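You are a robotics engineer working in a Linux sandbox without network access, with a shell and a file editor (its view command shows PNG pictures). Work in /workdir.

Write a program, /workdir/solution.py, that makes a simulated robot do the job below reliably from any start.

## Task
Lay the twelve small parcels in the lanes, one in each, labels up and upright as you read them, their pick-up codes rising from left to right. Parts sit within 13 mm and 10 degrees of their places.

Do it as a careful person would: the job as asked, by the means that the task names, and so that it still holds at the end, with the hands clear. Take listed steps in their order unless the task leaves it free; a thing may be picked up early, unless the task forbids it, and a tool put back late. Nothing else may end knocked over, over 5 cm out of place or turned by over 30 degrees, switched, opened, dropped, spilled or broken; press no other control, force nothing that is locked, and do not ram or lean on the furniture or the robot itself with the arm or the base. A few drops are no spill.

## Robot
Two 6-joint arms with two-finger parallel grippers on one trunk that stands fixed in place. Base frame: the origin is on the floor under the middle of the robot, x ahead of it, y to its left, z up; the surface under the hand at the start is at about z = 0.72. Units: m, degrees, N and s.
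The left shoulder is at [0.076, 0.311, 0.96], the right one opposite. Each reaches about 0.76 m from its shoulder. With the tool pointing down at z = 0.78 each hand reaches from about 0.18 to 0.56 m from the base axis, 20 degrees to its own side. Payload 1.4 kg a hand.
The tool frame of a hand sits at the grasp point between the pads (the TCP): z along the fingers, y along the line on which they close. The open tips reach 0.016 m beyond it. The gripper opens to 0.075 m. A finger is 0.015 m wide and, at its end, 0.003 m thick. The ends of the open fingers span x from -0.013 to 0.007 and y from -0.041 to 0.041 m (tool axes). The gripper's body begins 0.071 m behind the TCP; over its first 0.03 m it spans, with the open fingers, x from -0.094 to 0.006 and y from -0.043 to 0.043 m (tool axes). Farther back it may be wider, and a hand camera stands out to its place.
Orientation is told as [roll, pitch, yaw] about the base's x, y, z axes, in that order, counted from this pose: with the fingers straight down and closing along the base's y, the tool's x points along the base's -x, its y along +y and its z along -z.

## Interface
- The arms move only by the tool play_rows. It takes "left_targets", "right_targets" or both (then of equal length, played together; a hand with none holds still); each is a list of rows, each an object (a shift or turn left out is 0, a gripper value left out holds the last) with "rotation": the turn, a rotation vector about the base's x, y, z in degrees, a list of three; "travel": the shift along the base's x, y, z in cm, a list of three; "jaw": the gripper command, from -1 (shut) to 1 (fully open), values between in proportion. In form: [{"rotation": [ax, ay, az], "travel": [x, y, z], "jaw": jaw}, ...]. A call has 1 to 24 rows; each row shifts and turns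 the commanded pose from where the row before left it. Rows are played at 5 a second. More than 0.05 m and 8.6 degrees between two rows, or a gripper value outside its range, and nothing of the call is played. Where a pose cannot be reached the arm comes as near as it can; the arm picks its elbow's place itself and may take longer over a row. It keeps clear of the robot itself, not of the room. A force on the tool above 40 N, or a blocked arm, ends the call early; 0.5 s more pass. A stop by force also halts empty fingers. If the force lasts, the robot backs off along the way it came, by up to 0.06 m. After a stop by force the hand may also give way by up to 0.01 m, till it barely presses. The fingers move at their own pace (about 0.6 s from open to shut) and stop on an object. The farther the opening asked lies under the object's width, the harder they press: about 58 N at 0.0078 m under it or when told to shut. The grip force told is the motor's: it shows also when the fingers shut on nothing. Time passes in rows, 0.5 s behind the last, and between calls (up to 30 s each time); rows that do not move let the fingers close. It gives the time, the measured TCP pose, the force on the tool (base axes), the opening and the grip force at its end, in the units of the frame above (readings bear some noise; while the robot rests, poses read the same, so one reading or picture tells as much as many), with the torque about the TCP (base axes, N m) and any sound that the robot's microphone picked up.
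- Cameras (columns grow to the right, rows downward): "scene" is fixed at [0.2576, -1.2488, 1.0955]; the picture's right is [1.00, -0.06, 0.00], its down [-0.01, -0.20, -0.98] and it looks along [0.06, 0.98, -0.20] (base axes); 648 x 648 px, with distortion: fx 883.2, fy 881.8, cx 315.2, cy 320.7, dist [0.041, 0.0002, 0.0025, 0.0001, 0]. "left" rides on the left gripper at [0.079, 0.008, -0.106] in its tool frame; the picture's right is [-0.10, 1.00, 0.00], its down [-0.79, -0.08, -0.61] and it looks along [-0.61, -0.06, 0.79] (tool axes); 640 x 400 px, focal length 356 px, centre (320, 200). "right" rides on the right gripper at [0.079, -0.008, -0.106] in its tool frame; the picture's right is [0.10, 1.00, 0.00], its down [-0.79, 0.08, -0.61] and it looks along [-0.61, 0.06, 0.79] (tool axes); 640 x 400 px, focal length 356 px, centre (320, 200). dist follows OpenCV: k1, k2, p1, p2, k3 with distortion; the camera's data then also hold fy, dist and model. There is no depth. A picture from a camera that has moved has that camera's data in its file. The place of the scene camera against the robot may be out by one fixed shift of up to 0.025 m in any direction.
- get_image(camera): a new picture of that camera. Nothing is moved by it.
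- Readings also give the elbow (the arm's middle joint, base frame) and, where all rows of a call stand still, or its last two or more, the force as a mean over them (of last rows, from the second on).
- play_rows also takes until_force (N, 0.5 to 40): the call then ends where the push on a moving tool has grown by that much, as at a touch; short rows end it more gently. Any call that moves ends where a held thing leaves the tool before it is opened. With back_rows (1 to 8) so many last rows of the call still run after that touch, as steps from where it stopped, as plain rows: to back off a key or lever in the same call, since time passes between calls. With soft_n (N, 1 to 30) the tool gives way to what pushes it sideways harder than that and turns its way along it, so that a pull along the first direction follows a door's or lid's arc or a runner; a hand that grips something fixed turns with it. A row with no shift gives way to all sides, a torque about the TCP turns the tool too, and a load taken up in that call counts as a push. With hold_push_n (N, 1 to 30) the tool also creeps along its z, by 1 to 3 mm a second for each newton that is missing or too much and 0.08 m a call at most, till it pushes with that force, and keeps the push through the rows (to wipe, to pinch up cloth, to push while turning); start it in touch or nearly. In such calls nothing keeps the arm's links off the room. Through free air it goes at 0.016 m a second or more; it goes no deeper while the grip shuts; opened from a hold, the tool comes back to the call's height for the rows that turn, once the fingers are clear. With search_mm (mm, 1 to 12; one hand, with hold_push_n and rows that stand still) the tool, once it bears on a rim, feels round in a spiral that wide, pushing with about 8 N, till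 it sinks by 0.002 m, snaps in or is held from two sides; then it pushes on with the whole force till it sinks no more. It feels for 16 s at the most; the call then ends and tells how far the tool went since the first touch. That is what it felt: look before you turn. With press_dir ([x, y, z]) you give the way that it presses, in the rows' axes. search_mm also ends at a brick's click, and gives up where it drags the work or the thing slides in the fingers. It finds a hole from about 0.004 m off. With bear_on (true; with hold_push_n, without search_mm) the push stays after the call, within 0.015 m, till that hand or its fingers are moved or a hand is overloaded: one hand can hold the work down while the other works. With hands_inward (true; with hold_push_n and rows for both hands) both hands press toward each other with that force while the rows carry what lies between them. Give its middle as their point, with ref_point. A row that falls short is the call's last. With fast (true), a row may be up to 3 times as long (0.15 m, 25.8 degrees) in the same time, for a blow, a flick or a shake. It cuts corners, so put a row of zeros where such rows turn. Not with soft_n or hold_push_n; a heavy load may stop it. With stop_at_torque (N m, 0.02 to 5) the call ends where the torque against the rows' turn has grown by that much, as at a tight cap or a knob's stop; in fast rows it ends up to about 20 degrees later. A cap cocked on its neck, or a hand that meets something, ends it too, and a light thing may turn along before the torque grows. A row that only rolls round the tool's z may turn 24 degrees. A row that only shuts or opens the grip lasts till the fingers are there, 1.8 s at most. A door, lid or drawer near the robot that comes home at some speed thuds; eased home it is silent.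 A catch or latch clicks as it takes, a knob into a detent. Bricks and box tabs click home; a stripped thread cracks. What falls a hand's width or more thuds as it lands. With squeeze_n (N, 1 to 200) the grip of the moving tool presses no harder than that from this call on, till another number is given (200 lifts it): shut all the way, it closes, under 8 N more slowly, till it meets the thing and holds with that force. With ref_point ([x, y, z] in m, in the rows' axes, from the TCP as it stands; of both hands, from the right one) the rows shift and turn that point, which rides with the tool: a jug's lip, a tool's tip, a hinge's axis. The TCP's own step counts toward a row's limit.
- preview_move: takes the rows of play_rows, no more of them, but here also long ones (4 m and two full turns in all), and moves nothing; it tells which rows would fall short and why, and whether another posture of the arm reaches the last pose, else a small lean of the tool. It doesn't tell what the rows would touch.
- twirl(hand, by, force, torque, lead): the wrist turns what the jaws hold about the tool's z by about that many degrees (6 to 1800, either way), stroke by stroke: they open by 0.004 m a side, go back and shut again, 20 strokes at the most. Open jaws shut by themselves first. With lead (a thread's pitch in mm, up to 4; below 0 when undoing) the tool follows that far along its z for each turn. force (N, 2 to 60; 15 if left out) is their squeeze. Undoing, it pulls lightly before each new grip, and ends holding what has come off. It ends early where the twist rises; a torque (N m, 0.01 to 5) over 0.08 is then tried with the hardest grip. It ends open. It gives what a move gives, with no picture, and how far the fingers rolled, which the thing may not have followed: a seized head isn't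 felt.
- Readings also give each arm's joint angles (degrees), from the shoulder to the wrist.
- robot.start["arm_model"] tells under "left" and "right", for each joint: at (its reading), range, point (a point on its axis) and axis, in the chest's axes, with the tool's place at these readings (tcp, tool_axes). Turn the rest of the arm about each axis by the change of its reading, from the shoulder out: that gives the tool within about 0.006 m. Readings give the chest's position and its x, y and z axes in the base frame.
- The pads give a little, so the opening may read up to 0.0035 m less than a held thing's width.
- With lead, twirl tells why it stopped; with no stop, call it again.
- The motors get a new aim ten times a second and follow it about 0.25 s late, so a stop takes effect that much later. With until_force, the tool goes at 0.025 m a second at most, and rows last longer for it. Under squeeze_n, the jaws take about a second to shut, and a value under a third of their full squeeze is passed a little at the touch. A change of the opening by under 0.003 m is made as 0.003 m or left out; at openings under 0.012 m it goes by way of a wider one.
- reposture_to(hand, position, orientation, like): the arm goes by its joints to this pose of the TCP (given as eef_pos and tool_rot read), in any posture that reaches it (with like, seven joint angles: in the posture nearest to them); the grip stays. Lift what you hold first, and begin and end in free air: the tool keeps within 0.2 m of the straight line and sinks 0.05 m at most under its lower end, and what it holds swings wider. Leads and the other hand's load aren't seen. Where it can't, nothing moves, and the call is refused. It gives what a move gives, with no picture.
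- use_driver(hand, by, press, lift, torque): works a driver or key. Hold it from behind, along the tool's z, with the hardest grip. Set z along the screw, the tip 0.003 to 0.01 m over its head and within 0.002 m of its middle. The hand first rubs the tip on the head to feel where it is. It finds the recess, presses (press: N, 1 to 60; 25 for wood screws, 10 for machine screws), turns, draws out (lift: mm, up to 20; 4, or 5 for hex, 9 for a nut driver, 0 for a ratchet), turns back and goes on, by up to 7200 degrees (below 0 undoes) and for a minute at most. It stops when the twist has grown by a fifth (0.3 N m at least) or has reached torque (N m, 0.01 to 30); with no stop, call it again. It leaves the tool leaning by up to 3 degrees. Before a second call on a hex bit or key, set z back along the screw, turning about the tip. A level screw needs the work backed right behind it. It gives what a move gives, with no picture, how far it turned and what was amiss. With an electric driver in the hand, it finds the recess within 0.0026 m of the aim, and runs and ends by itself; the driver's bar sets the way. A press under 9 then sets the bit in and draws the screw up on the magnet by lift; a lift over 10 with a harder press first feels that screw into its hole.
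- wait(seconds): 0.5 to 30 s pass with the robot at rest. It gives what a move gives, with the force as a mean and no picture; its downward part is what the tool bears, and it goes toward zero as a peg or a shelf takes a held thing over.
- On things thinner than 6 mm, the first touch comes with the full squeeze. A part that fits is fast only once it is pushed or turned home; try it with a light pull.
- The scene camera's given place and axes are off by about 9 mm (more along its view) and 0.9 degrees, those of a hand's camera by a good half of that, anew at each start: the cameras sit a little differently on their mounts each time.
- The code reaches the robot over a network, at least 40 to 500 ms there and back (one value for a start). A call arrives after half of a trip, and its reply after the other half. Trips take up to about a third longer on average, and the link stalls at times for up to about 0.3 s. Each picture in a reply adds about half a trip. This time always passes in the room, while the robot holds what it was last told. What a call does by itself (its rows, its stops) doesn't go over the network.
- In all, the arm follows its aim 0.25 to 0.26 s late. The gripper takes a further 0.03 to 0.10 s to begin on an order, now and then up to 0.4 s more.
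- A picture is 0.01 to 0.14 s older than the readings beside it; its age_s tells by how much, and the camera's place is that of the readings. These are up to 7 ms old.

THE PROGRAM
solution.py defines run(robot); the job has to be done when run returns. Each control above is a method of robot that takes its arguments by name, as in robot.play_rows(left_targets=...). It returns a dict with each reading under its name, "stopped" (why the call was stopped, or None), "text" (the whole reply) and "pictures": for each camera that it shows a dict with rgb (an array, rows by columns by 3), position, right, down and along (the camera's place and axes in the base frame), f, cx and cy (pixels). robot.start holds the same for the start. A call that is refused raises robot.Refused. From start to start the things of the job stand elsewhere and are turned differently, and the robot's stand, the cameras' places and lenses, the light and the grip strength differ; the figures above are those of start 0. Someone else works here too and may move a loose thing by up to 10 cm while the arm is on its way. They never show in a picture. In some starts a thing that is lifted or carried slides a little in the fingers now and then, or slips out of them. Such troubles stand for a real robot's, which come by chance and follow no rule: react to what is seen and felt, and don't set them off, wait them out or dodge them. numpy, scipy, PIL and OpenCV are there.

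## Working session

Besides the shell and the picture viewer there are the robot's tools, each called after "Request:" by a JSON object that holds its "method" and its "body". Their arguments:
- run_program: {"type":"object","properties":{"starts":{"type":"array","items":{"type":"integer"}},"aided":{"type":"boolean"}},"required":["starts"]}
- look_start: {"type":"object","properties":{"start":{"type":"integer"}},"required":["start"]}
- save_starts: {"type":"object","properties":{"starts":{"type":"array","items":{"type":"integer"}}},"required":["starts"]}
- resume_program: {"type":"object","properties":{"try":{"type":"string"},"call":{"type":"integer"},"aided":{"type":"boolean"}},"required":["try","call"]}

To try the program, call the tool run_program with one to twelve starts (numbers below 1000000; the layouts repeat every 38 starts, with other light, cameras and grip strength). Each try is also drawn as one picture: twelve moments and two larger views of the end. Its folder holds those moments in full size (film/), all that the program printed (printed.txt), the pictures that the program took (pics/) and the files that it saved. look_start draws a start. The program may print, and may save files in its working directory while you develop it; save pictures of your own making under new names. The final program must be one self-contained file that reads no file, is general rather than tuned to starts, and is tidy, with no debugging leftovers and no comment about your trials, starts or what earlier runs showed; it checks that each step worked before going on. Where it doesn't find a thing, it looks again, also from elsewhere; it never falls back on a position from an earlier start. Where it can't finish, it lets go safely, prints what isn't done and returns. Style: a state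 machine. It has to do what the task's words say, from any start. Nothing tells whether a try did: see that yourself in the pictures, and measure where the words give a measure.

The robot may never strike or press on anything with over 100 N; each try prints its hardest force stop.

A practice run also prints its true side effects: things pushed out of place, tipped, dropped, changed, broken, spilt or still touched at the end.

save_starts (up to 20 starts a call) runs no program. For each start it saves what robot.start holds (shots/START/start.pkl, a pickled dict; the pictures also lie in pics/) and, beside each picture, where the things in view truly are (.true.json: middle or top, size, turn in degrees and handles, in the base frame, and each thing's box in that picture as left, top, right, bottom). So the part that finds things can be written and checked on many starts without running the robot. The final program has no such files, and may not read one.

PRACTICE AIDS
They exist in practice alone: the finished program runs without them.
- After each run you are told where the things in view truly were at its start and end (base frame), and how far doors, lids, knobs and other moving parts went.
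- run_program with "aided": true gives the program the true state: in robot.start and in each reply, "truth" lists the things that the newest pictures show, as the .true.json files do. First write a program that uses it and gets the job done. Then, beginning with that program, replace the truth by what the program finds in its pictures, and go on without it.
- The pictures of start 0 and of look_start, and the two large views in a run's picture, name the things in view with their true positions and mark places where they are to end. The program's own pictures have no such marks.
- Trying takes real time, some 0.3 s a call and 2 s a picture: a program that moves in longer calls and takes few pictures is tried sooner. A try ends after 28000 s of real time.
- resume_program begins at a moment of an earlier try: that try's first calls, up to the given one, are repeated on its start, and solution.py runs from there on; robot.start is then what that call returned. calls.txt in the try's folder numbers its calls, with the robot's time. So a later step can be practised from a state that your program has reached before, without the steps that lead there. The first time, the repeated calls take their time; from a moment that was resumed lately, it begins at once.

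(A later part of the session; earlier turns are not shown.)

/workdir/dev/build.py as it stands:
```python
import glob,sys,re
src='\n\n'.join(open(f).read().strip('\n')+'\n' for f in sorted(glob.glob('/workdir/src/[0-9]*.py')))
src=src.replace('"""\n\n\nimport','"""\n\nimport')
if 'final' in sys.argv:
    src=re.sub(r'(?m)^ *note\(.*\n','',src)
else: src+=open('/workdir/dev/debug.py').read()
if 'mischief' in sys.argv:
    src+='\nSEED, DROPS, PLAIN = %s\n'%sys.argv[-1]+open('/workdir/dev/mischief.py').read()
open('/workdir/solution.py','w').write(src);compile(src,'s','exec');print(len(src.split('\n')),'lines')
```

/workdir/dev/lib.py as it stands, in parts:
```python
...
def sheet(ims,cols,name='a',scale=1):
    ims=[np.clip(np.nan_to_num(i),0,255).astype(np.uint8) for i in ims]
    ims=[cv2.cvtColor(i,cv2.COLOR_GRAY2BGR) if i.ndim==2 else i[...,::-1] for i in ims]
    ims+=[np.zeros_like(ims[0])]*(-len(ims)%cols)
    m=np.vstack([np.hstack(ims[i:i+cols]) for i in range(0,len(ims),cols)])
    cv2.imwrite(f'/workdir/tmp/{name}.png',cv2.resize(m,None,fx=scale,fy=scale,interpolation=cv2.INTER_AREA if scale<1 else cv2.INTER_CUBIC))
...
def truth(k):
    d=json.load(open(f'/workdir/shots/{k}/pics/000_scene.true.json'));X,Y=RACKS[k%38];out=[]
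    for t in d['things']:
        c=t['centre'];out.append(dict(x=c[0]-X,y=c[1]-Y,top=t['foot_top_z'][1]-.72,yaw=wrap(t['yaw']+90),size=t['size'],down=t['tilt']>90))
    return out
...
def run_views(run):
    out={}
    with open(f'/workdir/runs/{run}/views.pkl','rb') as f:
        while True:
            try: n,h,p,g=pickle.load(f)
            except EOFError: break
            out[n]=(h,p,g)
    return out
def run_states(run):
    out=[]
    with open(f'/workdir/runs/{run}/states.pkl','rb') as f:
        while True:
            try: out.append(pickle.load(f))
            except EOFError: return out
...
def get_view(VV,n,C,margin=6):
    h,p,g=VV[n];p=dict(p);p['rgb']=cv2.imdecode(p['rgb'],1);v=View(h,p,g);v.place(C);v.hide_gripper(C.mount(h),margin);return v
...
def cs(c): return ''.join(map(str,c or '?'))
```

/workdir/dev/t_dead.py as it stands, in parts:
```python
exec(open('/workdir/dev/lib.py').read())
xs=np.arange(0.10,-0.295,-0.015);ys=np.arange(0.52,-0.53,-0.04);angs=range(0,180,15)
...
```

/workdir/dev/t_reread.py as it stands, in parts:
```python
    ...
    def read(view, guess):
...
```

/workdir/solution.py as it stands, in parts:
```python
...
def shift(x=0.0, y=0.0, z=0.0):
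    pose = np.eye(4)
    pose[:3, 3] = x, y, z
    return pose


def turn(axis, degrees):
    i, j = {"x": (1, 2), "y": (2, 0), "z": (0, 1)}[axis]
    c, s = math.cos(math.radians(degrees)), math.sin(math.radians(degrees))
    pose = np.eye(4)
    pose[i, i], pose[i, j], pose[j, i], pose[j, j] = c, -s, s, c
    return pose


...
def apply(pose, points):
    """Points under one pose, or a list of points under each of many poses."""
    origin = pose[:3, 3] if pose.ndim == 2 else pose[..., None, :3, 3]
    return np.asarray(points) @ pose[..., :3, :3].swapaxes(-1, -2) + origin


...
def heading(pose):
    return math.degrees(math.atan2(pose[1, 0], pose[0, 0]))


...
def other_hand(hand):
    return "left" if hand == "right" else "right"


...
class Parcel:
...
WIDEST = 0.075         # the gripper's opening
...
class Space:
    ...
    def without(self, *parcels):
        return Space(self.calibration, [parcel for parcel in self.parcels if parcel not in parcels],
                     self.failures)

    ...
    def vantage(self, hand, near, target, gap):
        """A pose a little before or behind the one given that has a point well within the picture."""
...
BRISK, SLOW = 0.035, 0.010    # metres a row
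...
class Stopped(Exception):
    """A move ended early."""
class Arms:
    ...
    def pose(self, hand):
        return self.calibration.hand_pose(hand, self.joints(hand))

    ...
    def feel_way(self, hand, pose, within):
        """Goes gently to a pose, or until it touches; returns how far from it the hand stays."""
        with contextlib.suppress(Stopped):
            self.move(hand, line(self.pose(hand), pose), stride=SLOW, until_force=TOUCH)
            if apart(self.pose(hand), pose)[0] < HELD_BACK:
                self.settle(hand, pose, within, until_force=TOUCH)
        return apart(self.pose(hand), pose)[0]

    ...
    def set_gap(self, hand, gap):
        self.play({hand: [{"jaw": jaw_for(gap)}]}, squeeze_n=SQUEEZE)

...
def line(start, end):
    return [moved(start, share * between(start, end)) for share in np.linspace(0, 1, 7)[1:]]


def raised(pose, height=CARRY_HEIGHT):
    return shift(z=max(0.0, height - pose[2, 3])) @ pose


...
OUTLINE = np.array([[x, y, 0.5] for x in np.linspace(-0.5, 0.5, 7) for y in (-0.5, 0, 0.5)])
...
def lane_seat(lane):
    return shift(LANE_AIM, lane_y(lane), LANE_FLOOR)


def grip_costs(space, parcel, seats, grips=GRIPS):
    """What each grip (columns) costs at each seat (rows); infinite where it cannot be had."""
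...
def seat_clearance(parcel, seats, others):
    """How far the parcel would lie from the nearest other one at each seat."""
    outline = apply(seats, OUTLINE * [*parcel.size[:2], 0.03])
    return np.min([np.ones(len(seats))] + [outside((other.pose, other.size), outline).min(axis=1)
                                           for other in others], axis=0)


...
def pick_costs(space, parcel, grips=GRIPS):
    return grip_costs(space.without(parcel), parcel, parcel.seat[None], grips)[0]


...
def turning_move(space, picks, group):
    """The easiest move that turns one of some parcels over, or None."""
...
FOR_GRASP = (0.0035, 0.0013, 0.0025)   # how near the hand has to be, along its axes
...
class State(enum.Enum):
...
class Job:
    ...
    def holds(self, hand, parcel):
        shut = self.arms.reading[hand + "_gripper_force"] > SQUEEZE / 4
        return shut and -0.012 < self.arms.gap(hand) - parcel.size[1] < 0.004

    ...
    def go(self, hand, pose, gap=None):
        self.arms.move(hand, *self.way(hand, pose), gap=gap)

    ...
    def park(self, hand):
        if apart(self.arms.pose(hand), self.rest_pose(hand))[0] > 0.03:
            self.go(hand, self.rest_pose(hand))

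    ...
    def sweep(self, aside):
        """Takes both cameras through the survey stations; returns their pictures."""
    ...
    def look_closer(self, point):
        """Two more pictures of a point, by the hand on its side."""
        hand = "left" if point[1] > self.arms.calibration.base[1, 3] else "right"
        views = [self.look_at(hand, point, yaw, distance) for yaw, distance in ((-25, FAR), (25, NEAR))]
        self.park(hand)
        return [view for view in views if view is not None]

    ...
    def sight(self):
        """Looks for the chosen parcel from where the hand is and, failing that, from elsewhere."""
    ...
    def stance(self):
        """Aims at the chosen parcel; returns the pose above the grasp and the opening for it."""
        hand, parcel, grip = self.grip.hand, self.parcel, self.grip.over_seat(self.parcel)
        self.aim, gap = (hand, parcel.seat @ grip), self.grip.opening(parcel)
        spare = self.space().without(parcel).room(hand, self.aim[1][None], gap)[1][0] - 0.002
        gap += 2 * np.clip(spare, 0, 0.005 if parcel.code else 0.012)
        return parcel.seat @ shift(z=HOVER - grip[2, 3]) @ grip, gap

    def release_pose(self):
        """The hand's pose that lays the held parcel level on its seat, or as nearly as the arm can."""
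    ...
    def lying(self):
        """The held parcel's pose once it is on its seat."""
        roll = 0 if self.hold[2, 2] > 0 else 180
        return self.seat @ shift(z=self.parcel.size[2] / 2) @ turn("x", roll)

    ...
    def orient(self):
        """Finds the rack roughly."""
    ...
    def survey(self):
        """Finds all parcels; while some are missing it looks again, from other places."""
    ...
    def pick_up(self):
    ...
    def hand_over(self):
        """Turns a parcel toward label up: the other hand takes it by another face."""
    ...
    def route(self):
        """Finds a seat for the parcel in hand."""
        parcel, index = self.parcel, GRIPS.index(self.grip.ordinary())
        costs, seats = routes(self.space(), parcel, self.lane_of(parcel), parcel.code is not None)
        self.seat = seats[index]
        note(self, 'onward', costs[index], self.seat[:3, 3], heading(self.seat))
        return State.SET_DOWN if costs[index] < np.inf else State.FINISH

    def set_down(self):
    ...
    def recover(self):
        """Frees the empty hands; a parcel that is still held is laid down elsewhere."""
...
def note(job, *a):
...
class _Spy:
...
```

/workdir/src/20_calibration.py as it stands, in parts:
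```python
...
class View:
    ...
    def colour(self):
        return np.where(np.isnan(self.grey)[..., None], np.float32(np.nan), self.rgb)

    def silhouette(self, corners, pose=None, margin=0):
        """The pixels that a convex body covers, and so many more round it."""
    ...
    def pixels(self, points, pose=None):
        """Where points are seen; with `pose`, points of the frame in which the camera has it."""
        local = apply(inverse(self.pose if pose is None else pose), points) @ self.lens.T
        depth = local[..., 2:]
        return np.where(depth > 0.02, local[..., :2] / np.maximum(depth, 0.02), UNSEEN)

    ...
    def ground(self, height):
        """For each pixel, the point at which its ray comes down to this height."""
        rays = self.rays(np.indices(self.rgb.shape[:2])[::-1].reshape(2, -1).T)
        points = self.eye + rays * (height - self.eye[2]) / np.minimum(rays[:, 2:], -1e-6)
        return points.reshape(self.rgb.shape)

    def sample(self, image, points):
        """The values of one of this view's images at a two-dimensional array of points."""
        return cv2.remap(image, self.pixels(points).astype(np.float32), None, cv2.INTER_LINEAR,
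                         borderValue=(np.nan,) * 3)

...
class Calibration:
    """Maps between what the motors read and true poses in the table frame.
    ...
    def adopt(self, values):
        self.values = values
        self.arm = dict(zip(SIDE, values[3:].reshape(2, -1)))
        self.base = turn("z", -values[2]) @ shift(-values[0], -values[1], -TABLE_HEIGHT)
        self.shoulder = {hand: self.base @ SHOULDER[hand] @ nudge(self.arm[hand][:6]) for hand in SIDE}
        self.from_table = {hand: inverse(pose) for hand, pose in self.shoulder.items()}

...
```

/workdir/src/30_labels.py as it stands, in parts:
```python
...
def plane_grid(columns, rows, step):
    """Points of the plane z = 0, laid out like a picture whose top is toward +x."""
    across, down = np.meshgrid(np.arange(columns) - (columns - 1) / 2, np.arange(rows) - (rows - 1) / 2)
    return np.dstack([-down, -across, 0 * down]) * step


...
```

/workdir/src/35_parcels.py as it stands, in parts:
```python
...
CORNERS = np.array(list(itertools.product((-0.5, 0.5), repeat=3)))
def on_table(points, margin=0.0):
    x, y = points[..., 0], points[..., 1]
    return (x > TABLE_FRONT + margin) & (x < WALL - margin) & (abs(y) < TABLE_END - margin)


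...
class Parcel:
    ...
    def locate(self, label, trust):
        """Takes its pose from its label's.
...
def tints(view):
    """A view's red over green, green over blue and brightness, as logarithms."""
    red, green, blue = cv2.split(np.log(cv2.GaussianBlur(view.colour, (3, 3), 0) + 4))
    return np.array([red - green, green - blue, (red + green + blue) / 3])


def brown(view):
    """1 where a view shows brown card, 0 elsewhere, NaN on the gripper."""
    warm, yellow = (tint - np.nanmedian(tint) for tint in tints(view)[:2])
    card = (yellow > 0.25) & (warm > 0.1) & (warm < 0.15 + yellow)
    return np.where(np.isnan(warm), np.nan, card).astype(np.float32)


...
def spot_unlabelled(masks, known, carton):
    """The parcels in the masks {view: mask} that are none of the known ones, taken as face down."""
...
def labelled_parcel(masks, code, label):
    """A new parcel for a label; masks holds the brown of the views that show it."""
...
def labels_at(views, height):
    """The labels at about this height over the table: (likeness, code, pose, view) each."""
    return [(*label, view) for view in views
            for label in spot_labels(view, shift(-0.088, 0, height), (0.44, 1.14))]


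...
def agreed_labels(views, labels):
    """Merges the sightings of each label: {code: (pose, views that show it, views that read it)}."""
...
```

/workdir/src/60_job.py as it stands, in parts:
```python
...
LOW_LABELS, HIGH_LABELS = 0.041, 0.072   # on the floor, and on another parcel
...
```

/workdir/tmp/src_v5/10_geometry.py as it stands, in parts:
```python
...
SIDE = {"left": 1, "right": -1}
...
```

```bash
cd /workdir && cat > dev/flipper.py <<'E'

# DATA COLLECTION (practice only): turns mailers label down or on their side, then takes survey pictures
class Sideways(Parcel):
    on_side = True
    def turned(self): return Parcel(self.pose, self.size[[0, 2, 1]].copy(), self.carton)
class Flipper(Job):
    def read_offered(self, taker):
        giving, offered = self.arms.pose(self.grip.hand), self.parcel.turned()
        offered.pose = max((giving @ self.hold @ turn("x", angle) for angle in range(0, 360, 90)),
                           key=lambda pose: pose[:3, 2] @ self.arms.pose(taker)[:3, 2])
        return offered
    def flip(self, p, rng):
        side = rng.random() < 0.35
        q = (Sideways if side else Parcel)(p.pose @ turn("x", 180), p.size.copy(), p.carton)
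        space = self.space().without(p)
        move = turning_move(space, {q: pick_costs(space, q)}, [q])
        if not move and side:
            side = False; q = Parcel(p.pose @ turn("x", 180), p.size.copy(), p.carton)
            move = turning_move(space, {q: pick_costs(space, q)}, [q])
        if not move: return
        self.parcel, self.grip, self.seat = p, replace(move[1]), None
        hand = self.grip.hand
        self.park(other_hand(hand)); above, gap = self.stance()
        self.go(hand, self.space().vantage(hand, above, p.mark, gap), gap)
        if not self.sight(): return
        q.pose = p.pose @ turn("x", 180)
        self.parcels[self.parcels.index(p)] = self.parcel = q; del self.known[p.code]
        if self.pick_up() is not State.HAND_OVER or self.hand_over() is not State.ROUTE: raise Stopped("no flip")
        parcel, hand = self.parcel, self.grip.hand
        space = self.space().without(parcel); kind = rng.choice(3, p=[.4, .25, .35])
        for k in range(600):
            if k == 300: kind = 0
            seat = (shift(rng.uniform(-.24, -.13), rng.uniform(-.48, .48)) @ turn("z", rng.uniform(-180, 180)), lane_seat(rng.integers(12)),
                    shift(rng.uniform(-.09, .04), rng.uniform(-.42, .42), .02) @ turn("z", rng.uniform(-180, 180)))[kind]
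            if kind == 0 and apply(seat, OUTLINE * parcel.size)[:, 0].max() > -.09: seat[2, 3] = .02
            if seat_clearance(parcel, seat[None], space.parcels)[0] > .004 and grip_costs(space, parcel, seat[None], [self.grip])[0, 0] < 3: break
        else:
            self.route(); seat = self.seat
        self.seat = seat
        release = shift(z=0.004) @ self.release_pose()
        self.go(hand, raised(release)); self.arms.feel_way(hand, release, FOR_GRASP)
        self.arms.set_gap(hand, min(WIDEST, parcel.size[1] + 0.014))
        parcel.pose, self.hold = self.lying(), None
        self.arms.move(hand, line(self.arms.pose(hand), raised(self.arms.pose(hand))), stride=2 * SLOW)
        note(self, 'FLIPPED', p.code, side, kind, seat[:3, 3] * 1e3, heading(seat))
    def run(self):
        self.orient(); note(self, 'SURVEY'); self.survey(); note(self, 'CHOOSE')
        rng = np.random.default_rng(int(abs(self.arms.calibration.values[1]) * 1e7) + SEED)
        codes = [7304, 7035] + list(rng.permutation([7280, 7120, 7415, 7012, 7146, 7053, 7340])[:3])
        for code in codes:
            for p in [p for p in self.parcels if p.code == tuple(map(int, str(code)))]:
                try: self.flip(p, rng)
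                except Stopped as e:
                    note(self, 'STOP', e)
                    with contextlib.suppress(Stopped):
                        if self.hold is not None and self.holds(self.grip.hand, self.parcel):
                            self.route(); self.set_down()
                    self.hold = None
                    with contextlib.suppress(Stopped): self.recover()
        note(self, 'SURVEY')
        self.sweep(0.0)
        note(self, 'CHECK')
        for p in self.parcels:
            if p.code is None and not p.carton:
                self.look_closer(p.pose[:3, 3])
        note(self, 'CHOOSE')
class _Truth(_Spy):
    def __getattr__(s, n):
        f = _Spy.__getattr__(s, n)
        def call(**k):
            r = f(**k)
            if n == 'get_image':
                with open('truth.pkl', 'ab') as g: pickle.dump((_CALLS[0], r.get('truth')), g)
            return r
        return call
def run(robot):
    Flipper(_Truth(robot)).run()
E
python - <<'E'
s=open('/workdir/dev/build.py').read()
s=s.replace("open('/workdir/solution.py','w')","if 'flip' in sys.argv:\n    src+='\\nSEED = %s\\n'%sys.argv[-1]+open('/workdir/dev/flipper.py').read()\nopen('/workdir/solution.py','w')")
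open('/workdir/dev/build.py','w').write(s)
E
python dev/build.py flip 1
```

```text
2233 lines
```

Request:
{"method": "run_program", "body": {"starts": [0,1,2,3,5,6,7,9,12,17,24,55], "aided": true}}

```text
start 0: the program ran to its end; ended at 421 s after 202 calls; force stops 0; side effects: none; picture: runs/020_start0/film.png
truly, at the start (base frame, m): 
truly, at the end (base frame, m):

start 1: the program ran to its end; ended at 527 s after 241 calls; force stops 0; side effects: none; picture: runs/020_start1/film.png
truly, at the start (base frame, m): 
truly, at the end (base frame, m):

start 2: the program ran to its end; ended at 418 s after 203 calls; force stops 0; side effects: none; picture: runs/020_start2/film.png
truly, at the start (base frame, m): 
truly, at the end (base frame, m):

start 3: the program ran to its end; ended at 485 s after 209 calls; force stops 0; side effects: none; picture: runs/020_start3/film.png
truly, at the start (base frame, m): 
truly, at the end (base frame, m):

start 5: the program ran to its end; ended at 440 s after 219 calls; force stops 0; side effects: none; picture: runs/020_start5/film.png
truly, at the start (base frame, m): 
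truly, at the end (base frame, m):

start 6: the program ran to its end; ended at 361 s after 182 calls; force stops 0; side effects: none; picture: runs/020_start6/film.png
truly, at the start (base frame, m): 
truly, at the end (base frame, m):

start 7: the program ran to its end; ended at 376 s after 181 calls; force stops 0; side effects: none; picture: runs/020_start7/film.png
truly, at the start (base frame, m): small parcel middle [0.356, -0.138, 0.737], turned 67.0 degrees; small parcel middle [0.57, -0.13, 0.75], turned -90.0 degrees; small parcel middle [0.403, 0.142, 0.734], turned -87.0 degrees; small parcel middle [0.365, -0.351, 0.741], turned 57.0 degrees; small parcel middle [0.358, 0.233, 0.735], turned 101.0 degrees; small parcel middle [0.387, 0.439, 0.738], turned 51.0 degrees; small parcel middle [0.57, 0.372, 0.747], turned -92.0 degrees; small parcel middle [0.394, -0.028, 0.741], turned 89.0 degrees; small parcel middle [0.391, 0.324, 0.739], turned 92.0 degrees; small parcel middle [0.57, 0.086, 0.746], turned -90.0 degrees; small parcel middle [0.388, -0.238, 0.737], turned 96.0 degrees; small parcel middle [0.37, 0.059, 0.739], turned -99.0 degrees
truly, at the end (base frame, m): small parcel middle [0.538, 0.24, 0.756], turned -148.0 degrees; small parcel middle [0.57, -0.13, 0.75], turned -90.0 degrees; small parcel middle [0.349, 0.154, 0.734], turned -84.0 degrees; small parcel middle [0.365, -0.351, 0.741], turned 57.0 degrees; small parcel middle [0.354, 0.232, 0.735], turned 100.0 degrees; small parcel middle [0.425, 0.142, 0.752], turned -57.0 degrees; small parcel middle [0.57, 0.372, 0.747], turned -92.0 degrees; small parcel middle [0.394, -0.028, 0.741], turned 89.0 degrees; small parcel middle [0.391, 0.324, 0.739], turned 92.0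 degrees; small parcel middle [0.57, 0.086, 0.746], turned -90.0 degrees; small parcel middle [0.431, 0.227, 0.77], turned 10.0 degrees; small parcel middle [0.37, 0.059, 0.739], turned -99.0 degrees

start 9: the program ran to its end; ended at 411 s after 206 calls; force stops 0; side effects: none; picture: runs/020_start9/film.png
truly, at the start (base frame, m): small parcel middle [0.424, -0.192, 0.737], turned -96.0 degrees; small parcel middle [0.62, -0.18, 0.75], turned -90.0 degrees; small parcel middle [0.471, 0.074, 0.734], turned -68.0 degrees; small parcel middle [0.415, -0.446, 0.741], turned -149.0 degrees; small parcel middle [0.407, 0.184, 0.735], turned 78.0 degrees; small parcel middle [0.432, 0.437, 0.738], turned 5.0 degrees; small parcel middle [0.62, 0.324, 0.747], turned -90.0 degrees; small parcel middle [0.422, -0.116, 0.741], turned 88.0 degrees; small parcel middle [0.444, 0.273, 0.739], turned -90.0 degrees; small parcel middle [0.62, 0.036, 0.746], turned -90.0 degrees; small parcel middle [0.402, -0.301, 0.737], turned 91.0 degrees; small parcel middle [0.403, -0.042, 0.739], turned -86.0 degrees; door lever middle [0.239, 0.822, 1.021], turned to -0.0 degrees (shut 0.0, open 40.0)
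truly, at the end (base frame, m): small parcel middle [0.62, 0.179, 0.747], turned 89.0 degrees; small parcel middle [0.62, -0.18, 0.75], turned -90.0 degrees; small parcel middle [0.62, -0.325, 0.746], turned 95.0 degrees; small parcel middle [0.415, -0.446, 0.741], turned -149.0 degrees; small parcel middle [0.407, 0.184, 0.735], turned 78.0 degrees; small parcel middle [0.62, -0.248, 0.759], turned 90.0 degrees; small parcel middle [0.62, 0.324, 0.747], turned -90.0 degrees; small parcel middle [0.422, -0.116, 0.741], turned 88.0 degrees; small parcel middle [0.444, 0.273, 0.739], turned -90.0 degrees; small parcel middle [0.62, 0.036, 0.746], turned -90.0 degrees; small parcel middle [0.402, -0.301, 0.737], turned 91.0 degrees; small parcel middle [0.517, 0.114, 0.758], turned -19.0 degrees; door lever middle [0.239, 0.822, 1.021], turned to -0.0 degrees (shut 0.0, open 40.0)
truly, parts that move: door lever turns from 0 (shut) to 40 (open) degrees: -0 at the start, -0 to -0 on the way, -0 at the end

start 12: the program ran to its end; ended at 376 s after 198 calls; force stops 0; side effects: none; picture: runs/020_start12/film.png
truly, at the start (base frame, m): 
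truly, at the end (base frame, m):

start 17: the program ran to its end; ended at 461 s after 226 calls; force stops 0; side effects: none; picture: runs/020_start17/film.png
truly, at the start (base frame, m): 
truly, at the end (base frame, m):

start 24: the program ran to its end; ended at 488 s after 209 calls; force stops 0; side effects: none; picture: runs/020_start24/film.png
truly, at the start (base frame, m): small parcel middle [0.319, -0.183, 0.737], turned -95.0 degrees; small parcel middle [0.47, -0.18, 0.75], turned -90.0 degrees; small parcel middle [0.274, 0.114, 0.734], turned 90.0 degrees; small parcel middle [0.247, -0.398, 0.741], turned -11.0 degrees; small parcel middle [0.271, 0.208, 0.735], turned 79.0 degrees; small parcel middle [0.245, 0.452, 0.738], turned 160.0 degrees; small parcel middle [0.47, 0.324, 0.747], turned -90.0 degrees; small parcel middle [0.277, -0.105, 0.741], turned 87.0 degrees; small parcel middle [0.266, 0.315, 0.739], turned -70.0 degrees; small parcel middle [0.47, 0.036, 0.746], turned -90.0 degrees; small parcel middle [0.266, -0.289, 0.737], turned 93.0 degrees; small parcel middle [0.254, 0.007, 0.739], turned -83.0 degrees
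truly, at the end (base frame, m): small parcel middle [0.319, -0.183, 0.737], turned -95.0 degrees; small parcel middle [0.47, -0.18, 0.75], turned -90.0 degrees; small parcel middle [0.274, 0.114, 0.734], turned 90.0 degrees; small parcel middle [0.247, -0.398, 0.741], turned -11.0 degrees; small parcel middle [0.271, 0.208, 0.735], turned 79.0 degrees; small parcel middle [0.245, 0.452, 0.738], turned 160.0 degrees; small parcel middle [0.322, -0.045, 0.734], turned 95.0 degrees; small parcel middle [0.277, -0.105, 0.741], turned 87.0 degrees; small parcel middle [0.301, -0.448, 0.747], turned 142.0 degrees; small parcel middle [0.341, 0.116, 0.756], turned 70.0 degrees; small parcel middle [0.266, -0.289, 0.737], turned 93.0 degrees; small parcel middle [0.466, -0.326, 0.75], turned 88.0 degrees; door lever middle [0.089, 0.822, 1.021], turned to -0.0 degrees (shut 0.0, open 40.0)
truly, parts that move: door lever turns from 0 (shut) to 40 (open) degrees: -0 at the start, -0 to -0 on the way, -0 at the end

start 55: the program ran to its end; ended at 437 s after 227 calls; force stops 0; side effects: none; picture: runs/020_start55/film.png
truly, at the start (base frame, m): 
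truly, at the end (base frame, m):
```

```bash
cd /workdir; for k in 0 1 2 3 5 6 7 9 12 17 24 55; do echo == $k; grep "FLIPPED\|STOP" runs/020_start$k/notes.txt | cut -c18-140; done; python - <<'E'
import pickle
for k in (0,7):
    f=open(f'/workdir/runs/020_start{k}/truth.pkl','rb');L=[]
    try:
        while 1: L.append(pickle.load(f))
    except EOFError: pass
    print(k,len(L),L[-1])
E
```

```text
== 0
FLIPPED (7, 0, 3, 5) True 0 [-204.4  100.4    0. ] 166.1439
FLIPPED (7, 2, 8, 0) False 1 [  -3.5 -108.    12. ] 0.0
FLIPPED (7, 1, 2, 0) False 1 [  -3.5 -396.    12. ] 0.0
FLIPPED (7, 0, 5, 3) True 2 [-72.5 195.8  20. ] -96.5752
== 1
FLIPPED (7, 3, 0, 4) False 0 [-137.4   49.4   20. ] -26.6243
FLIPPED (7, 0, 3, 5) False 2 [-16.2  -0.8  20. ] 50.9611
FLIPPED (7, 0, 5, 3) False 2 [-86.1 -74.3  20. ] -35.2228
FLIPPED (7, 4, 1, 5) True 0 [-232.7    9.2    0. ] -141.8097
FLIPPED (7, 0, 1, 2) False 2 [ 30.4 173.3  20. ] 162.0788
== 2
FLIPPED (7, 0, 3, 5) True 2 [ -85.7 -323.    20. ] -154.8476
FLIPPED (7, 1, 2, 0) False 0 [-204.1  112.2    0. ] 146.7129
FLIPPED (7, 3, 4, 0) False 0 [-130.7  202.3   20. ] 113.7725
FLIPPED (7, 4, 1, 5) False 2 [  28.2 -397.6   20. ] 39.8868
== 3
FLIPPED (7, 0, 3, 5) False 2 [ -54.7 -285.    20. ] 135.5268
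FLIPPED (7, 4, 1, 5) True 0 [-192.2   55.6    0. ] -27.5127
FLIPPED (7, 2, 8, 0) False 0 [-211.  -373.6    0. ] -176.0041
FLIPPED (7, 1, 2, 0) False 2 [ -15.7 -103.5   20. ] -175.6368
== 5
FLIPPED (7, 3, 0, 4) False 0 [-139.4   64.6   20. ] -26.9678
FLIPPED (7, 0, 3, 5) True 2 [ -23.3 -268.4   20. ] 36.9441
STOP no flip
FLIPPED (7, 2, 8, 0) False 0 [-245. -456.    0.] -75.0
FLIPPED (7, 1, 2, 0) True 1 [  -3.5 -396.    12. ] 0.0
== 6
FLIPPED (7, 0, 3, 5) True 0 [-191.5  102.9    0. ] -156.4601
FLIPPED (7, 1, 2, 0) False 1 [  -3.5 -324.    12. ] 0.0
FLIPPED (7, 3, 4, 0) False 2 [-15.1 162.8  20. ] -143.9238
== 7
FLIPPED (7, 1, 2, 0) False 0 [-140.6   92.3   20. ] -154.3624
FLIPPED (7, 3, 4, 0) True 0 [-139.2  179.8   20. ] -144.7292
FLIPPED (7, 0, 1, 2) False 2 [-33.8 192.6  20. ] 119.7121
== 9
FLIPPED (7, 0, 3, 5) False 1 [  -3.5 -324.    12. ] 0.0
FLIPPED (7, 0, 1, 2) False 1 [ -3.5 180.   12. ] 0.0
FLIPPED (7, 1, 2, 0) True 1 [  -3.5 -252.    12. ] 0.0
FLIPPED (7, 4, 1, 5) True 2 [-87.2 114.7  20. ] -15.5861
== 12
FLIPPED (7, 0, 3, 5) False 2 [ -31.6 -289.2   20. ] 169.5156
FLIPPED (7, 3, 4, 0) True 0 [-131.4  131.    20. ] 57.0922
FLIPPED (7, 0, 5, 3) False 0 [-185.3  102.9    0. ] 171.3227
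FLIPPED (7, 4, 1, 5) True 2 [ -68.4 -118.1   20. ] 16.8331
== 17
FLIPPED (7, 3, 0, 4) False 1 [  -3.5 -252.    12. ] 0.0
FLIPPED (7, 0, 3, 5) False 0 [-174.8   78.2    0. ] 170.2176
FLIPPED (7, 1, 2, 0) False 2 [ -75.9 -363.3   20. ] -69.7273
FLIPPED (7, 0, 1, 2) False 2 [-17.9 145.9  20. ] -87.4316
FLIPPED (7, 2, 8, 0) False 0 [-190.1 -206.6    0. ] 165.0161
== 24
FLIPPED (7, 3, 0, 4) False 0 [-144.6  119.3   20. ] -21.8088
FLIPPED (7, 2, 8, 0) True 0 [-170.7 -449.6    0. ] -126.9628
FLIPPED (7, 4, 1, 5) False 1 [  -3.5 -324.    12. ] 0.0
FLIPPED (7, 1, 4, 6) False 0 [-131.2  -43.4   20. ] 2.0781
== 55
FLIPPED (7, 3, 0, 4) False 2 [  9.9 -63.7  20. ] -6.4178
FLIPPED (7, 0, 3, 5) False 2 [ -77.3 -247.2   20. ] -77.7075
FLIPPED (7, 1, 4, 6) False 0 [-130.8  136.9   20. ] 48.0056
FLIPPED (7, 0, 1, 2) True 2 [ 33.6 141.   20. ] -64.0444
FLIPPED (7, 1, 2, 0) True 2 [-29.8   7.8  20. ] 22.2533
0 75 (201, [])
7 72 (180, [{'name': 'small parcel', 'centre': [0.538, 0.24, 0.756], 'size': [0.053, 0.122, 0.033], 'yaw': -148.0, 'tilt': 177, 'foot_top_z': [0.736, 0.775]}, {'name': 'small parcel', 'centre': [0.57, -0.13, 0.75], 'size': [0.05, 0.116, 0.036], 'yaw': -90.0, 'tilt': 0, 'foot_top_z': [0.732, 0.768]}, {'name': 'small parcel', 'centre': [0.349, 0.154, 0.734], 'size': [0.056, 0.124, 0.029], 'yaw': -84.0, 'tilt': 0, 'foot_top_z': [0.72, 0.749]}, {'name': 'small parcel', 'centre': [0.365, -0.351, 0.741], 'size': [0.052, 0.119, 0.042], 'yaw': 57.0, 'tilt': 0, 'foot_top_z': [0.72, 0.762]}, {'name': 'small parcel', 'centre': [0.354, 0.232, 0.735], 'size': [0.052, 0.114, 0.03], 'yaw': 100.0, 'tilt': 180, 'foot_top_z': [0.72, 0.75]}, {'name': 'small parcel', 'centre': [0.425, 0.142, 0.752], 'size': [0.055, 0.124, 0.036], 'yaw': -57.0, 'tilt': 160, 'foot_top_z': [0.712, 0.792]}, {'name':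 'small parcel', 'centre': [0.57, 0.372, 0.747], 'size': [0.052, 0.12, 0.031], 'yaw': -92.0, 'tilt': 0, 'foot_top_z': [0.732, 0.763]}, {'name': 'small parcel', 'centre': [0.394, -0.028, 0.741], 'size': [0.05, 0.118, 0.042], 'yaw': 89.0, 'tilt': 180, 'foot_top_z': [0.72, 0.762]}, {'name': 'small parcel', 'centre': [0.391, 0.324, 0.739], 'size': [0.056, 0.122, 0.039], 'yaw': 92.0, 'tilt': 0, 'foot_top_z': [0.72, 0.759]}, {'name': 'small parcel', 'centre': [0.57, 0.086, 0.746], 'size': [0.052, 0.124, 0.029], 'yaw': -90.0, 'tilt': 0, 'foot_top_z': [0.732, 0.761]}, {'name': 'small parcel', 'centre': [0.431, 0.227, 0.77], 'size': [0.052, 0.116, 0.034], 'yaw': 10.0, 'tilt': 97, 'foot_top_z': [0.72, 0.82]}, {'name': 'small parcel', 'centre': [0.37, 0.059, 0.739], 'size': [0.054, 0.119, 0.038], 'yaw': -99.0, 'tilt': 0, 'foot_top_z': [0.72, 0.758]}])
```

```bash
cd /workdir && export OMP_NUM_THREADS=1 OPENBLAS_NUM_THREADS=1 && cat >> dev/lib.py <<'E'
def flip_scene(run):
    """calibration, sweep views, closer views, parcels as the flipper believed"""
    S=run_states(run);a=[s for s in S if s['state']=='SURVEY'][-1];b=[s for s in S if s['state']=='CHECK'][-1]
    C=Calibration(*b['guess'][:2]);C.adopt(b['values']);VV=run_views(run)
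    keep=[n for n in VV if n>a['call'] and (n+2 not in VV or VV[n+2][0]!=VV[n][0] or n+1 in VV)]
    return C,[get_view(VV,n,C) for n in keep if n<=b['call']],[get_view(VV,n,C) for n in keep if n>b['call']],[Parcel(*p) for p in b['parcels']]
def mosaic(V,z,step=0.0015):
    g=plane_grid(round(1.16/step),round(.46/step),step)+[-0.088,0,z]
    import warnings
    with warnings.catch_warnings():
        warnings.simplefilter('ignore');return np.nanmedian([v.sample(v.colour.astype(np.float32),g) for v in V],axis=0)
E
cat > tmp/t.py <<'E'
exec(open('/workdir/dev/lib.py').read())
ims=[]
for k in (1,5,17,24,55,3):
    C,V,W,P=flip_scene(f'020_start{k}');m=np.nan_to_num(mosaic(V,.036));m=np.ascontiguousarray(np.clip(m,0,255).astype(np.uint8));cv2.putText(m,str(k),(5,20),0,.7,(255,255,0),2);ims.append(m);print(k,len(V),len(W))
sheet(ims,2)
E
python tmp/t.py
```

```text
1 28 5
5 28 5
17 28 5
24 28 4
55 28 5
3 28 4
```

View /workdir/tmp/a.png

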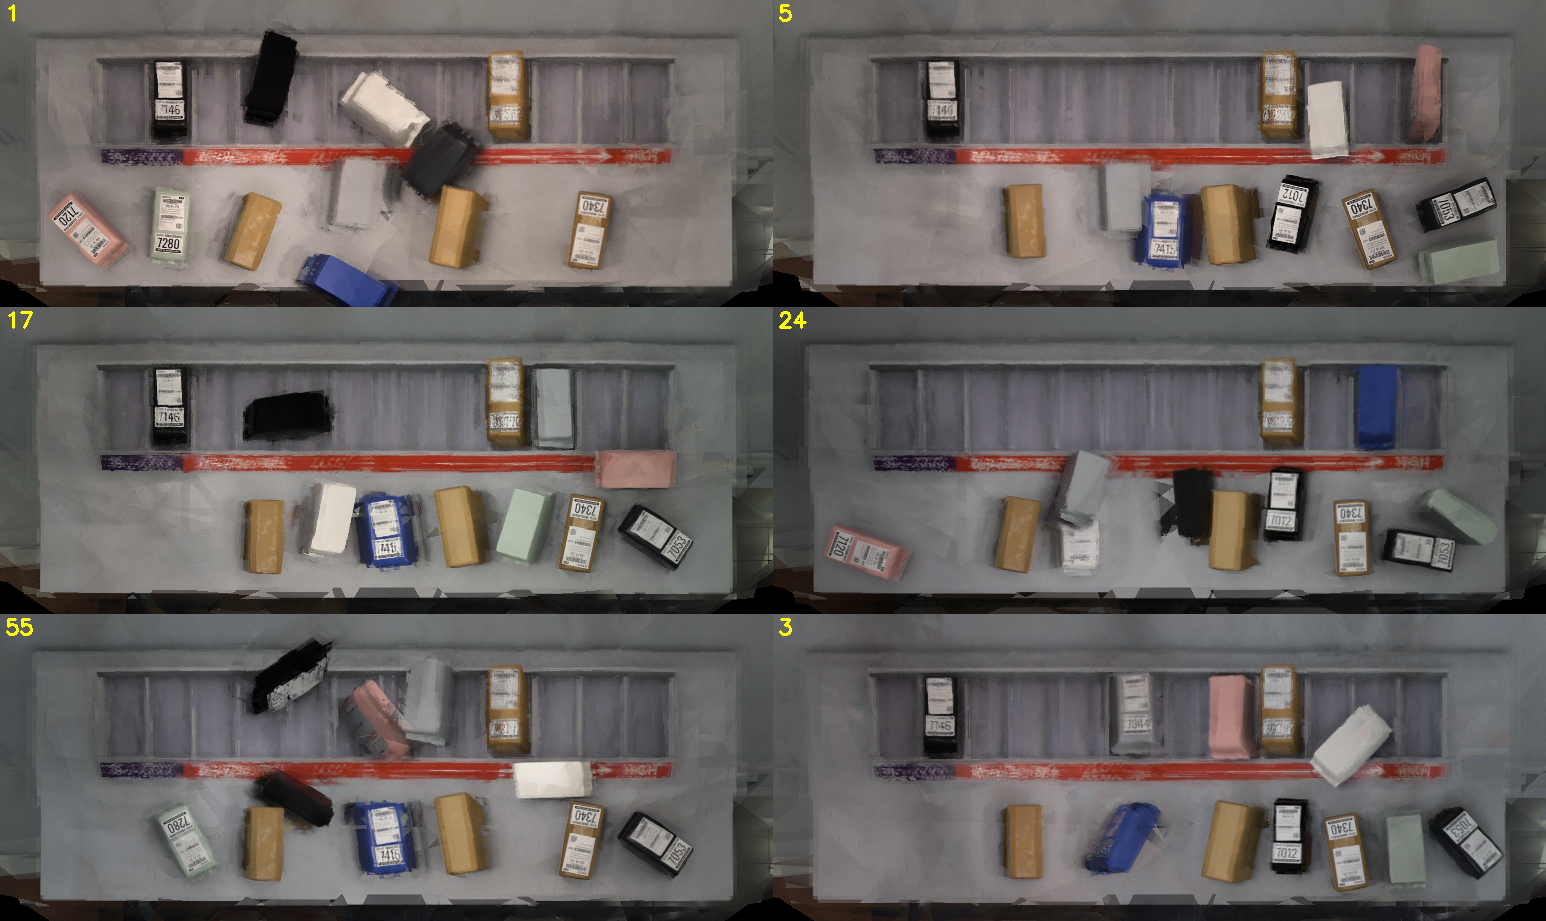

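```bash
cd /workdir && export OMP_NUM_THREADS=1 OPENBLAS_NUM_THREADS=1 && cat > tmp/t.py <<'E'
exec(open('/workdir/dev/lib.py').read())
import warnings;warnings.simplefilter('ignore')
ims=[];step=.0015
g=plane_grid(round(1.16/step),round(.46/step),step)+[-0.088,0,.034]
for k in (1,5,17,24,55,3):
    C,V,W,P=flip_scene(f'020_start{k}');L=[]
    for v in V:
        pts=v.ground(0.0);j=on_table(pts,.01)&(pts[...,0]<-.1)&~np.isnan(v.grey)
        for p in P: j&=~v.silhouette(apply(p.pose,CORNERS*(p.size+.01)))
        if j.sum()<3000: continue
        t=tints(v);t-=np.nanmedian(t[:,j],axis=1)[:,None,None]
        L.append(v.sample(np.ascontiguousarray(t.transpose(1,2,0)),g))
    m=np.nanmedian(L,axis=0);print(k,len(L))
    ims+=[128+m[...,0]*1500,128+m[...,1]*800,128+m[...,2]*250]
sheet(ims,3,scale=.72)
E
python tmp/t.py
```

```text
1 22
5 22
17 22
24 22
55 22
3 22
```

View /workdir/tmp/a.png

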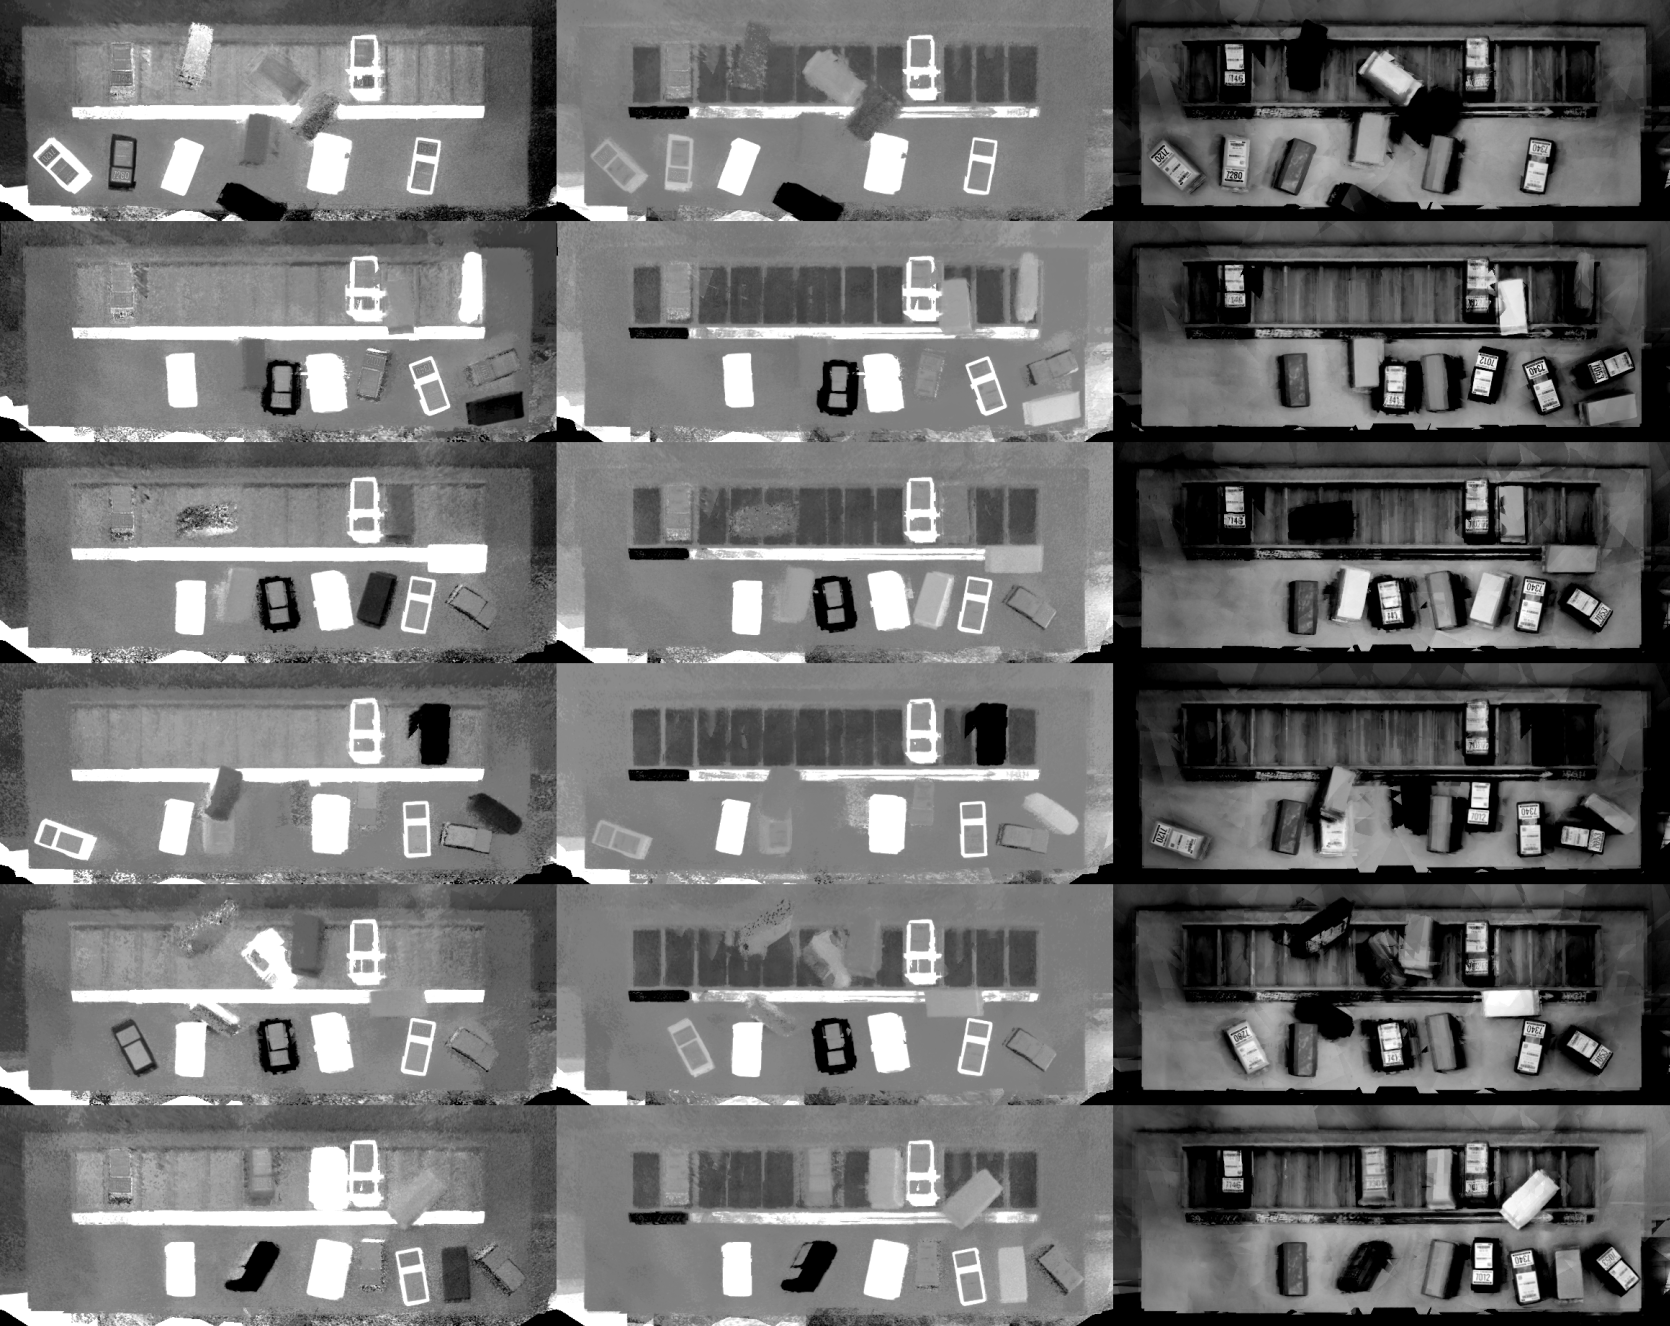

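```bash
cd /workdir && export OMP_NUM_THREADS=1 OPENBLAS_NUM_THREADS=1 && cat > dev/t_cache.py <<'E'
exec(open('/workdir/dev/lib.py').read())
for run in sys.argv[1:]:
    C,V,W,P=flip_scene(run)
    L=labels_at(V,LOW_LABELS)+labels_at(V,HIGH_LABELS)
    masks={v:brown(v) for v in V};F=[]
    for code,(pose,showing,reading) in agreed_labels(V,L).items():
        p=labelled_parcel({v:masks[v] for v in showing},code,pose);p.locate(pose,.2);F.append(p)
    F+=spot_unlabelled(masks,F,True)
    pickle.dump([(p.pose,p.size,p.carton,p.code,p.slant) for p in F],open(f'/workdir/tmp/known_{run}.pkl','wb'));print(run,len(F),[cs(p.code) for p in F],flush=True)
E
(python dev/t_cache.py 020_start{0,1,2,3,5,6} > tmp/c1.txt &
python dev/t_cache.py 020_start{7,9,12,17,24,55} > tmp/c2.txt; wait); cat tmp/c1.txt tmp/c2.txt
```

```text
020_start0 8 ['7340', '7012', '7021', '7415', '7146', '7304', '?', '?']
020_start1 7 ['7340', '7120', '7280', '7146', '7021', '?', '?']
020_start2 9 ['7280', '7021', '7012', '7146', '7053', '7304', '?', '?', '?']
020_start3 8 ['7340', '7053', '7012', '7146', '7021', '7304', '?', '?']
020_start5 8 ['7021', '7340', '7146', '7012', '7053', '7415', '?', '?']
020_start6 10 ['7280', '7021', '7012', '7146', '7415', '7053', '7304', '?', '?', '?']
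020_start7 9 ['7021', '7053', '7280', '7035', '7146', '7415', '7304', '?', '?']
020_start9 8 ['7280', '7340', '7053', '7146', '7021', '7304', '?', '?']
020_start12 9 ['7012', '7021', '7280', '7120', '7146', '7304', '?', '?', '?']
020_start17 7 ['7340', '7021', '7053', '7146', '7415', '?', '?']
020_start24 7 ['7340', '7120', '7012', '7021', '7053', '?', '?']
020_start55 7 ['7340', '7021', '7280', '7053', '7415', '?', '?']
```

```bash
cd /workdir && export OMP_NUM_THREADS=1 OPENBLAS_NUM_THREADS=1 && cat > tmp/t.py <<'E'
exec(open('/workdir/dev/lib.py').read())
import warnings;warnings.simplefilter('ignore')
def smooth(t,k=9): return (cv2.medianBlur(np.clip(np.nan_to_num(t)*700+128,0,255).astype(np.uint8),k)-128.)/700
for k in (0,1,2,3,5,6,7,9,12,17,24,55):
    C,V,W,P=flip_scene(f'020_start{k}');R={h:[] for h in SIDE}
    for v in V+W:
        pts=v.ground(0.0);j=on_table(pts,.01)&(pts[...,0]<-.1)&~np.isnan(v.grey)
        for p in P: j&=~v.silhouette(apply(p.pose,CORNERS*(p.size+.02)))
        if j.sum()<3000: continue
        t=tints(v);m=np.nanmedian(t[:,j],axis=1);t-=m[:,None,None]
        mad=lambda x:1.48*np.nanmedian(abs(x))
        R[v.hand].append(np.r_[m,mad(t[0][j]),mad(t[1][j]),mad(smooth(t[0])[j]),mad(smooth(t[1])[j])])
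    for h in SIDE:
        r=np.array(R[h])*1e3;print(k,h,'mean',r[:,:3].mean(0).round(),'sd',r[:,:3].std(0).round(1),'noise',r[:,3:].mean(0).round(1))
E
python tmp/t.py
```

```text
0 left mean [  22.   -9. 4636.] sd [ 7.1  5.3 54.2] noise [9.3 8.1 7.3 7. ]
0 right mean [ -48.  -37. 4708.] sd [  5.3   3.4 100. ] noise [7.3 7.3 7.  6.7]
1 left mean [  68.   34. 5027.] sd [  2.7   2.5 100.6] noise [8.3 9.2 7.  8.3]
1 right mean [  74.   47. 4945.] sd [ 6.1  1.6 63.5] noise [10.5  9.   8.3  5.8]
2 left mean [   3.  -11. 4904.] sd [ 6.5  3.3 93.3] noise [9.8 7.7 8.6 6.9]
2 right mean [ -39.  -28. 4892.] sd [ 5.5  2.4 91.4] noise [8.4 5.7 7.6 5.1]
3 left mean [  47.   -8. 4811.] sd [ 4.7  3.4 76.7] noise [8.6 8.3 7.  8.3]
3 right mean [ -10.  -29. 4790.] sd [ 8.   2.2 82.2] noise [13.5 11.5 10.4  8.9]
5 left mean [  58.   17. 4958.] sd [ 5.4  3.2 53. ] noise [9.9 9.  7.6 6.3]
5 right mean [  34.    6. 4852.] sd [ 2.   2.8 66. ] noise [4.7 3.2 4.2 3.1]
6 left mean [   3.   -9. 4885.] sd [ 7.6  4.6 87.6] noise [12.   8.1 11.1  7.6]
6 right mean [   6.  -18. 4896.] sd [ 6.9  2.9 84.5] noise [13.8 10.1 11.5  7.1]
7 left mean [ -41.   -1. 4811.] sd [  4.5   6.9 147.3] noise [5.2 3.8 4.6 3.5]
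7 right mean [  21.    7. 4951.] sd [ 4.1  0.8 82.3] noise [7.2 2.8 6.6 2.5]
9 left mean [  48.   -2. 4819.] sd [  3.1   3.8 144.2] noise [7.3 4.2 7.3 3.8]
9 right mean [  12.   -1. 4893.] sd [ 4.4  1.2 93. ] noise [9.4 4.3 7.2 2.5]
12 left mean [  46.   66. 4939.] sd [ 3.2  2.4 76. ] noise [8.4 7.7 7.  7. ]
12 right mean [  31.   62. 5015.] sd [ 8.   1.5 64.3] noise [10.   7.4  8.6  6. ]
17 left mean [  24.   20. 4975.] sd [ 2.9  1.6 76.3] noise [ 6.7 10.2  4.8  7.8]
17 right mean [ -10.   24. 4866.] sd [  6.9   5.7 113. ] noise [11.2 12.5  8.5 10.2]
24 left mean [  15.  -15. 4831.] sd [ 3.   0.9 86.4] noise [7.3 3.6 5.8 2.8]
24 right mean [ -16.   -4. 4823.] sd [  3.4   2.5 187.1] noise [3.8 2.8 3.6 2.1]
55 left mean [ -13.   -8. 4864.] sd [ 4.8  2.  84.8] noise [6.9 5.1 5.6 4.1]
55 right mean [  17.    7. 4876.] sd [ 5.8  2.  77. ] noise [9.6 3.4 8.3 2.5]
```

```bash
cd /workdir && export OMP_NUM_THREADS=1 OPENBLAS_NUM_THREADS=1 && cat > tmp/t.py <<'E'
exec(open('/workdir/dev/lib.py').read())
import warnings;warnings.simplefilter('ignore')
def smooth(t,k=9): return (cv2.medianBlur(np.clip(np.nan_to_num(t)*700+128,0,255).astype(np.uint8),k)-128.)/700
ims=[]
for k,pt in ((1,(-.15,.05,.03)),(5,(-.15,.065,.03)),(17,(0,-.25,.03)),(55,(0.01,-.064,.03)),(6,(-.19,.1,.03))):
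    C,V,W,P=flip_scene(f'020_start{k}');n=0
    for v in (V+W)[::-1]:
        px=v.pixels(np.array(pt))
        if not (80<px[0]<560 and 30<px[1]<200) or np.isnan(v.grey[int(px[1]),int(px[0])]): continue
        pts=v.ground(0.0);j=on_table(pts,.01)&(pts[...,0]<-.1)&~np.isnan(v.grey)
        for p in P: j&=~v.silhouette(apply(p.pose,CORNERS*(p.size+.02)))
        if j.sum()<3000: continue
        n+=1
        if n not in (1,3): continue
        t=tints(v);m=np.nanmedian(t[:,j],axis=1);t-=m[:,None,None]
        ims+=[v.rgb[:320],128+smooth(t[0])[:320]*2500]
sheet(ims,4,scale=.66)
E
python tmp/t.py
```

```text
(no output)
```

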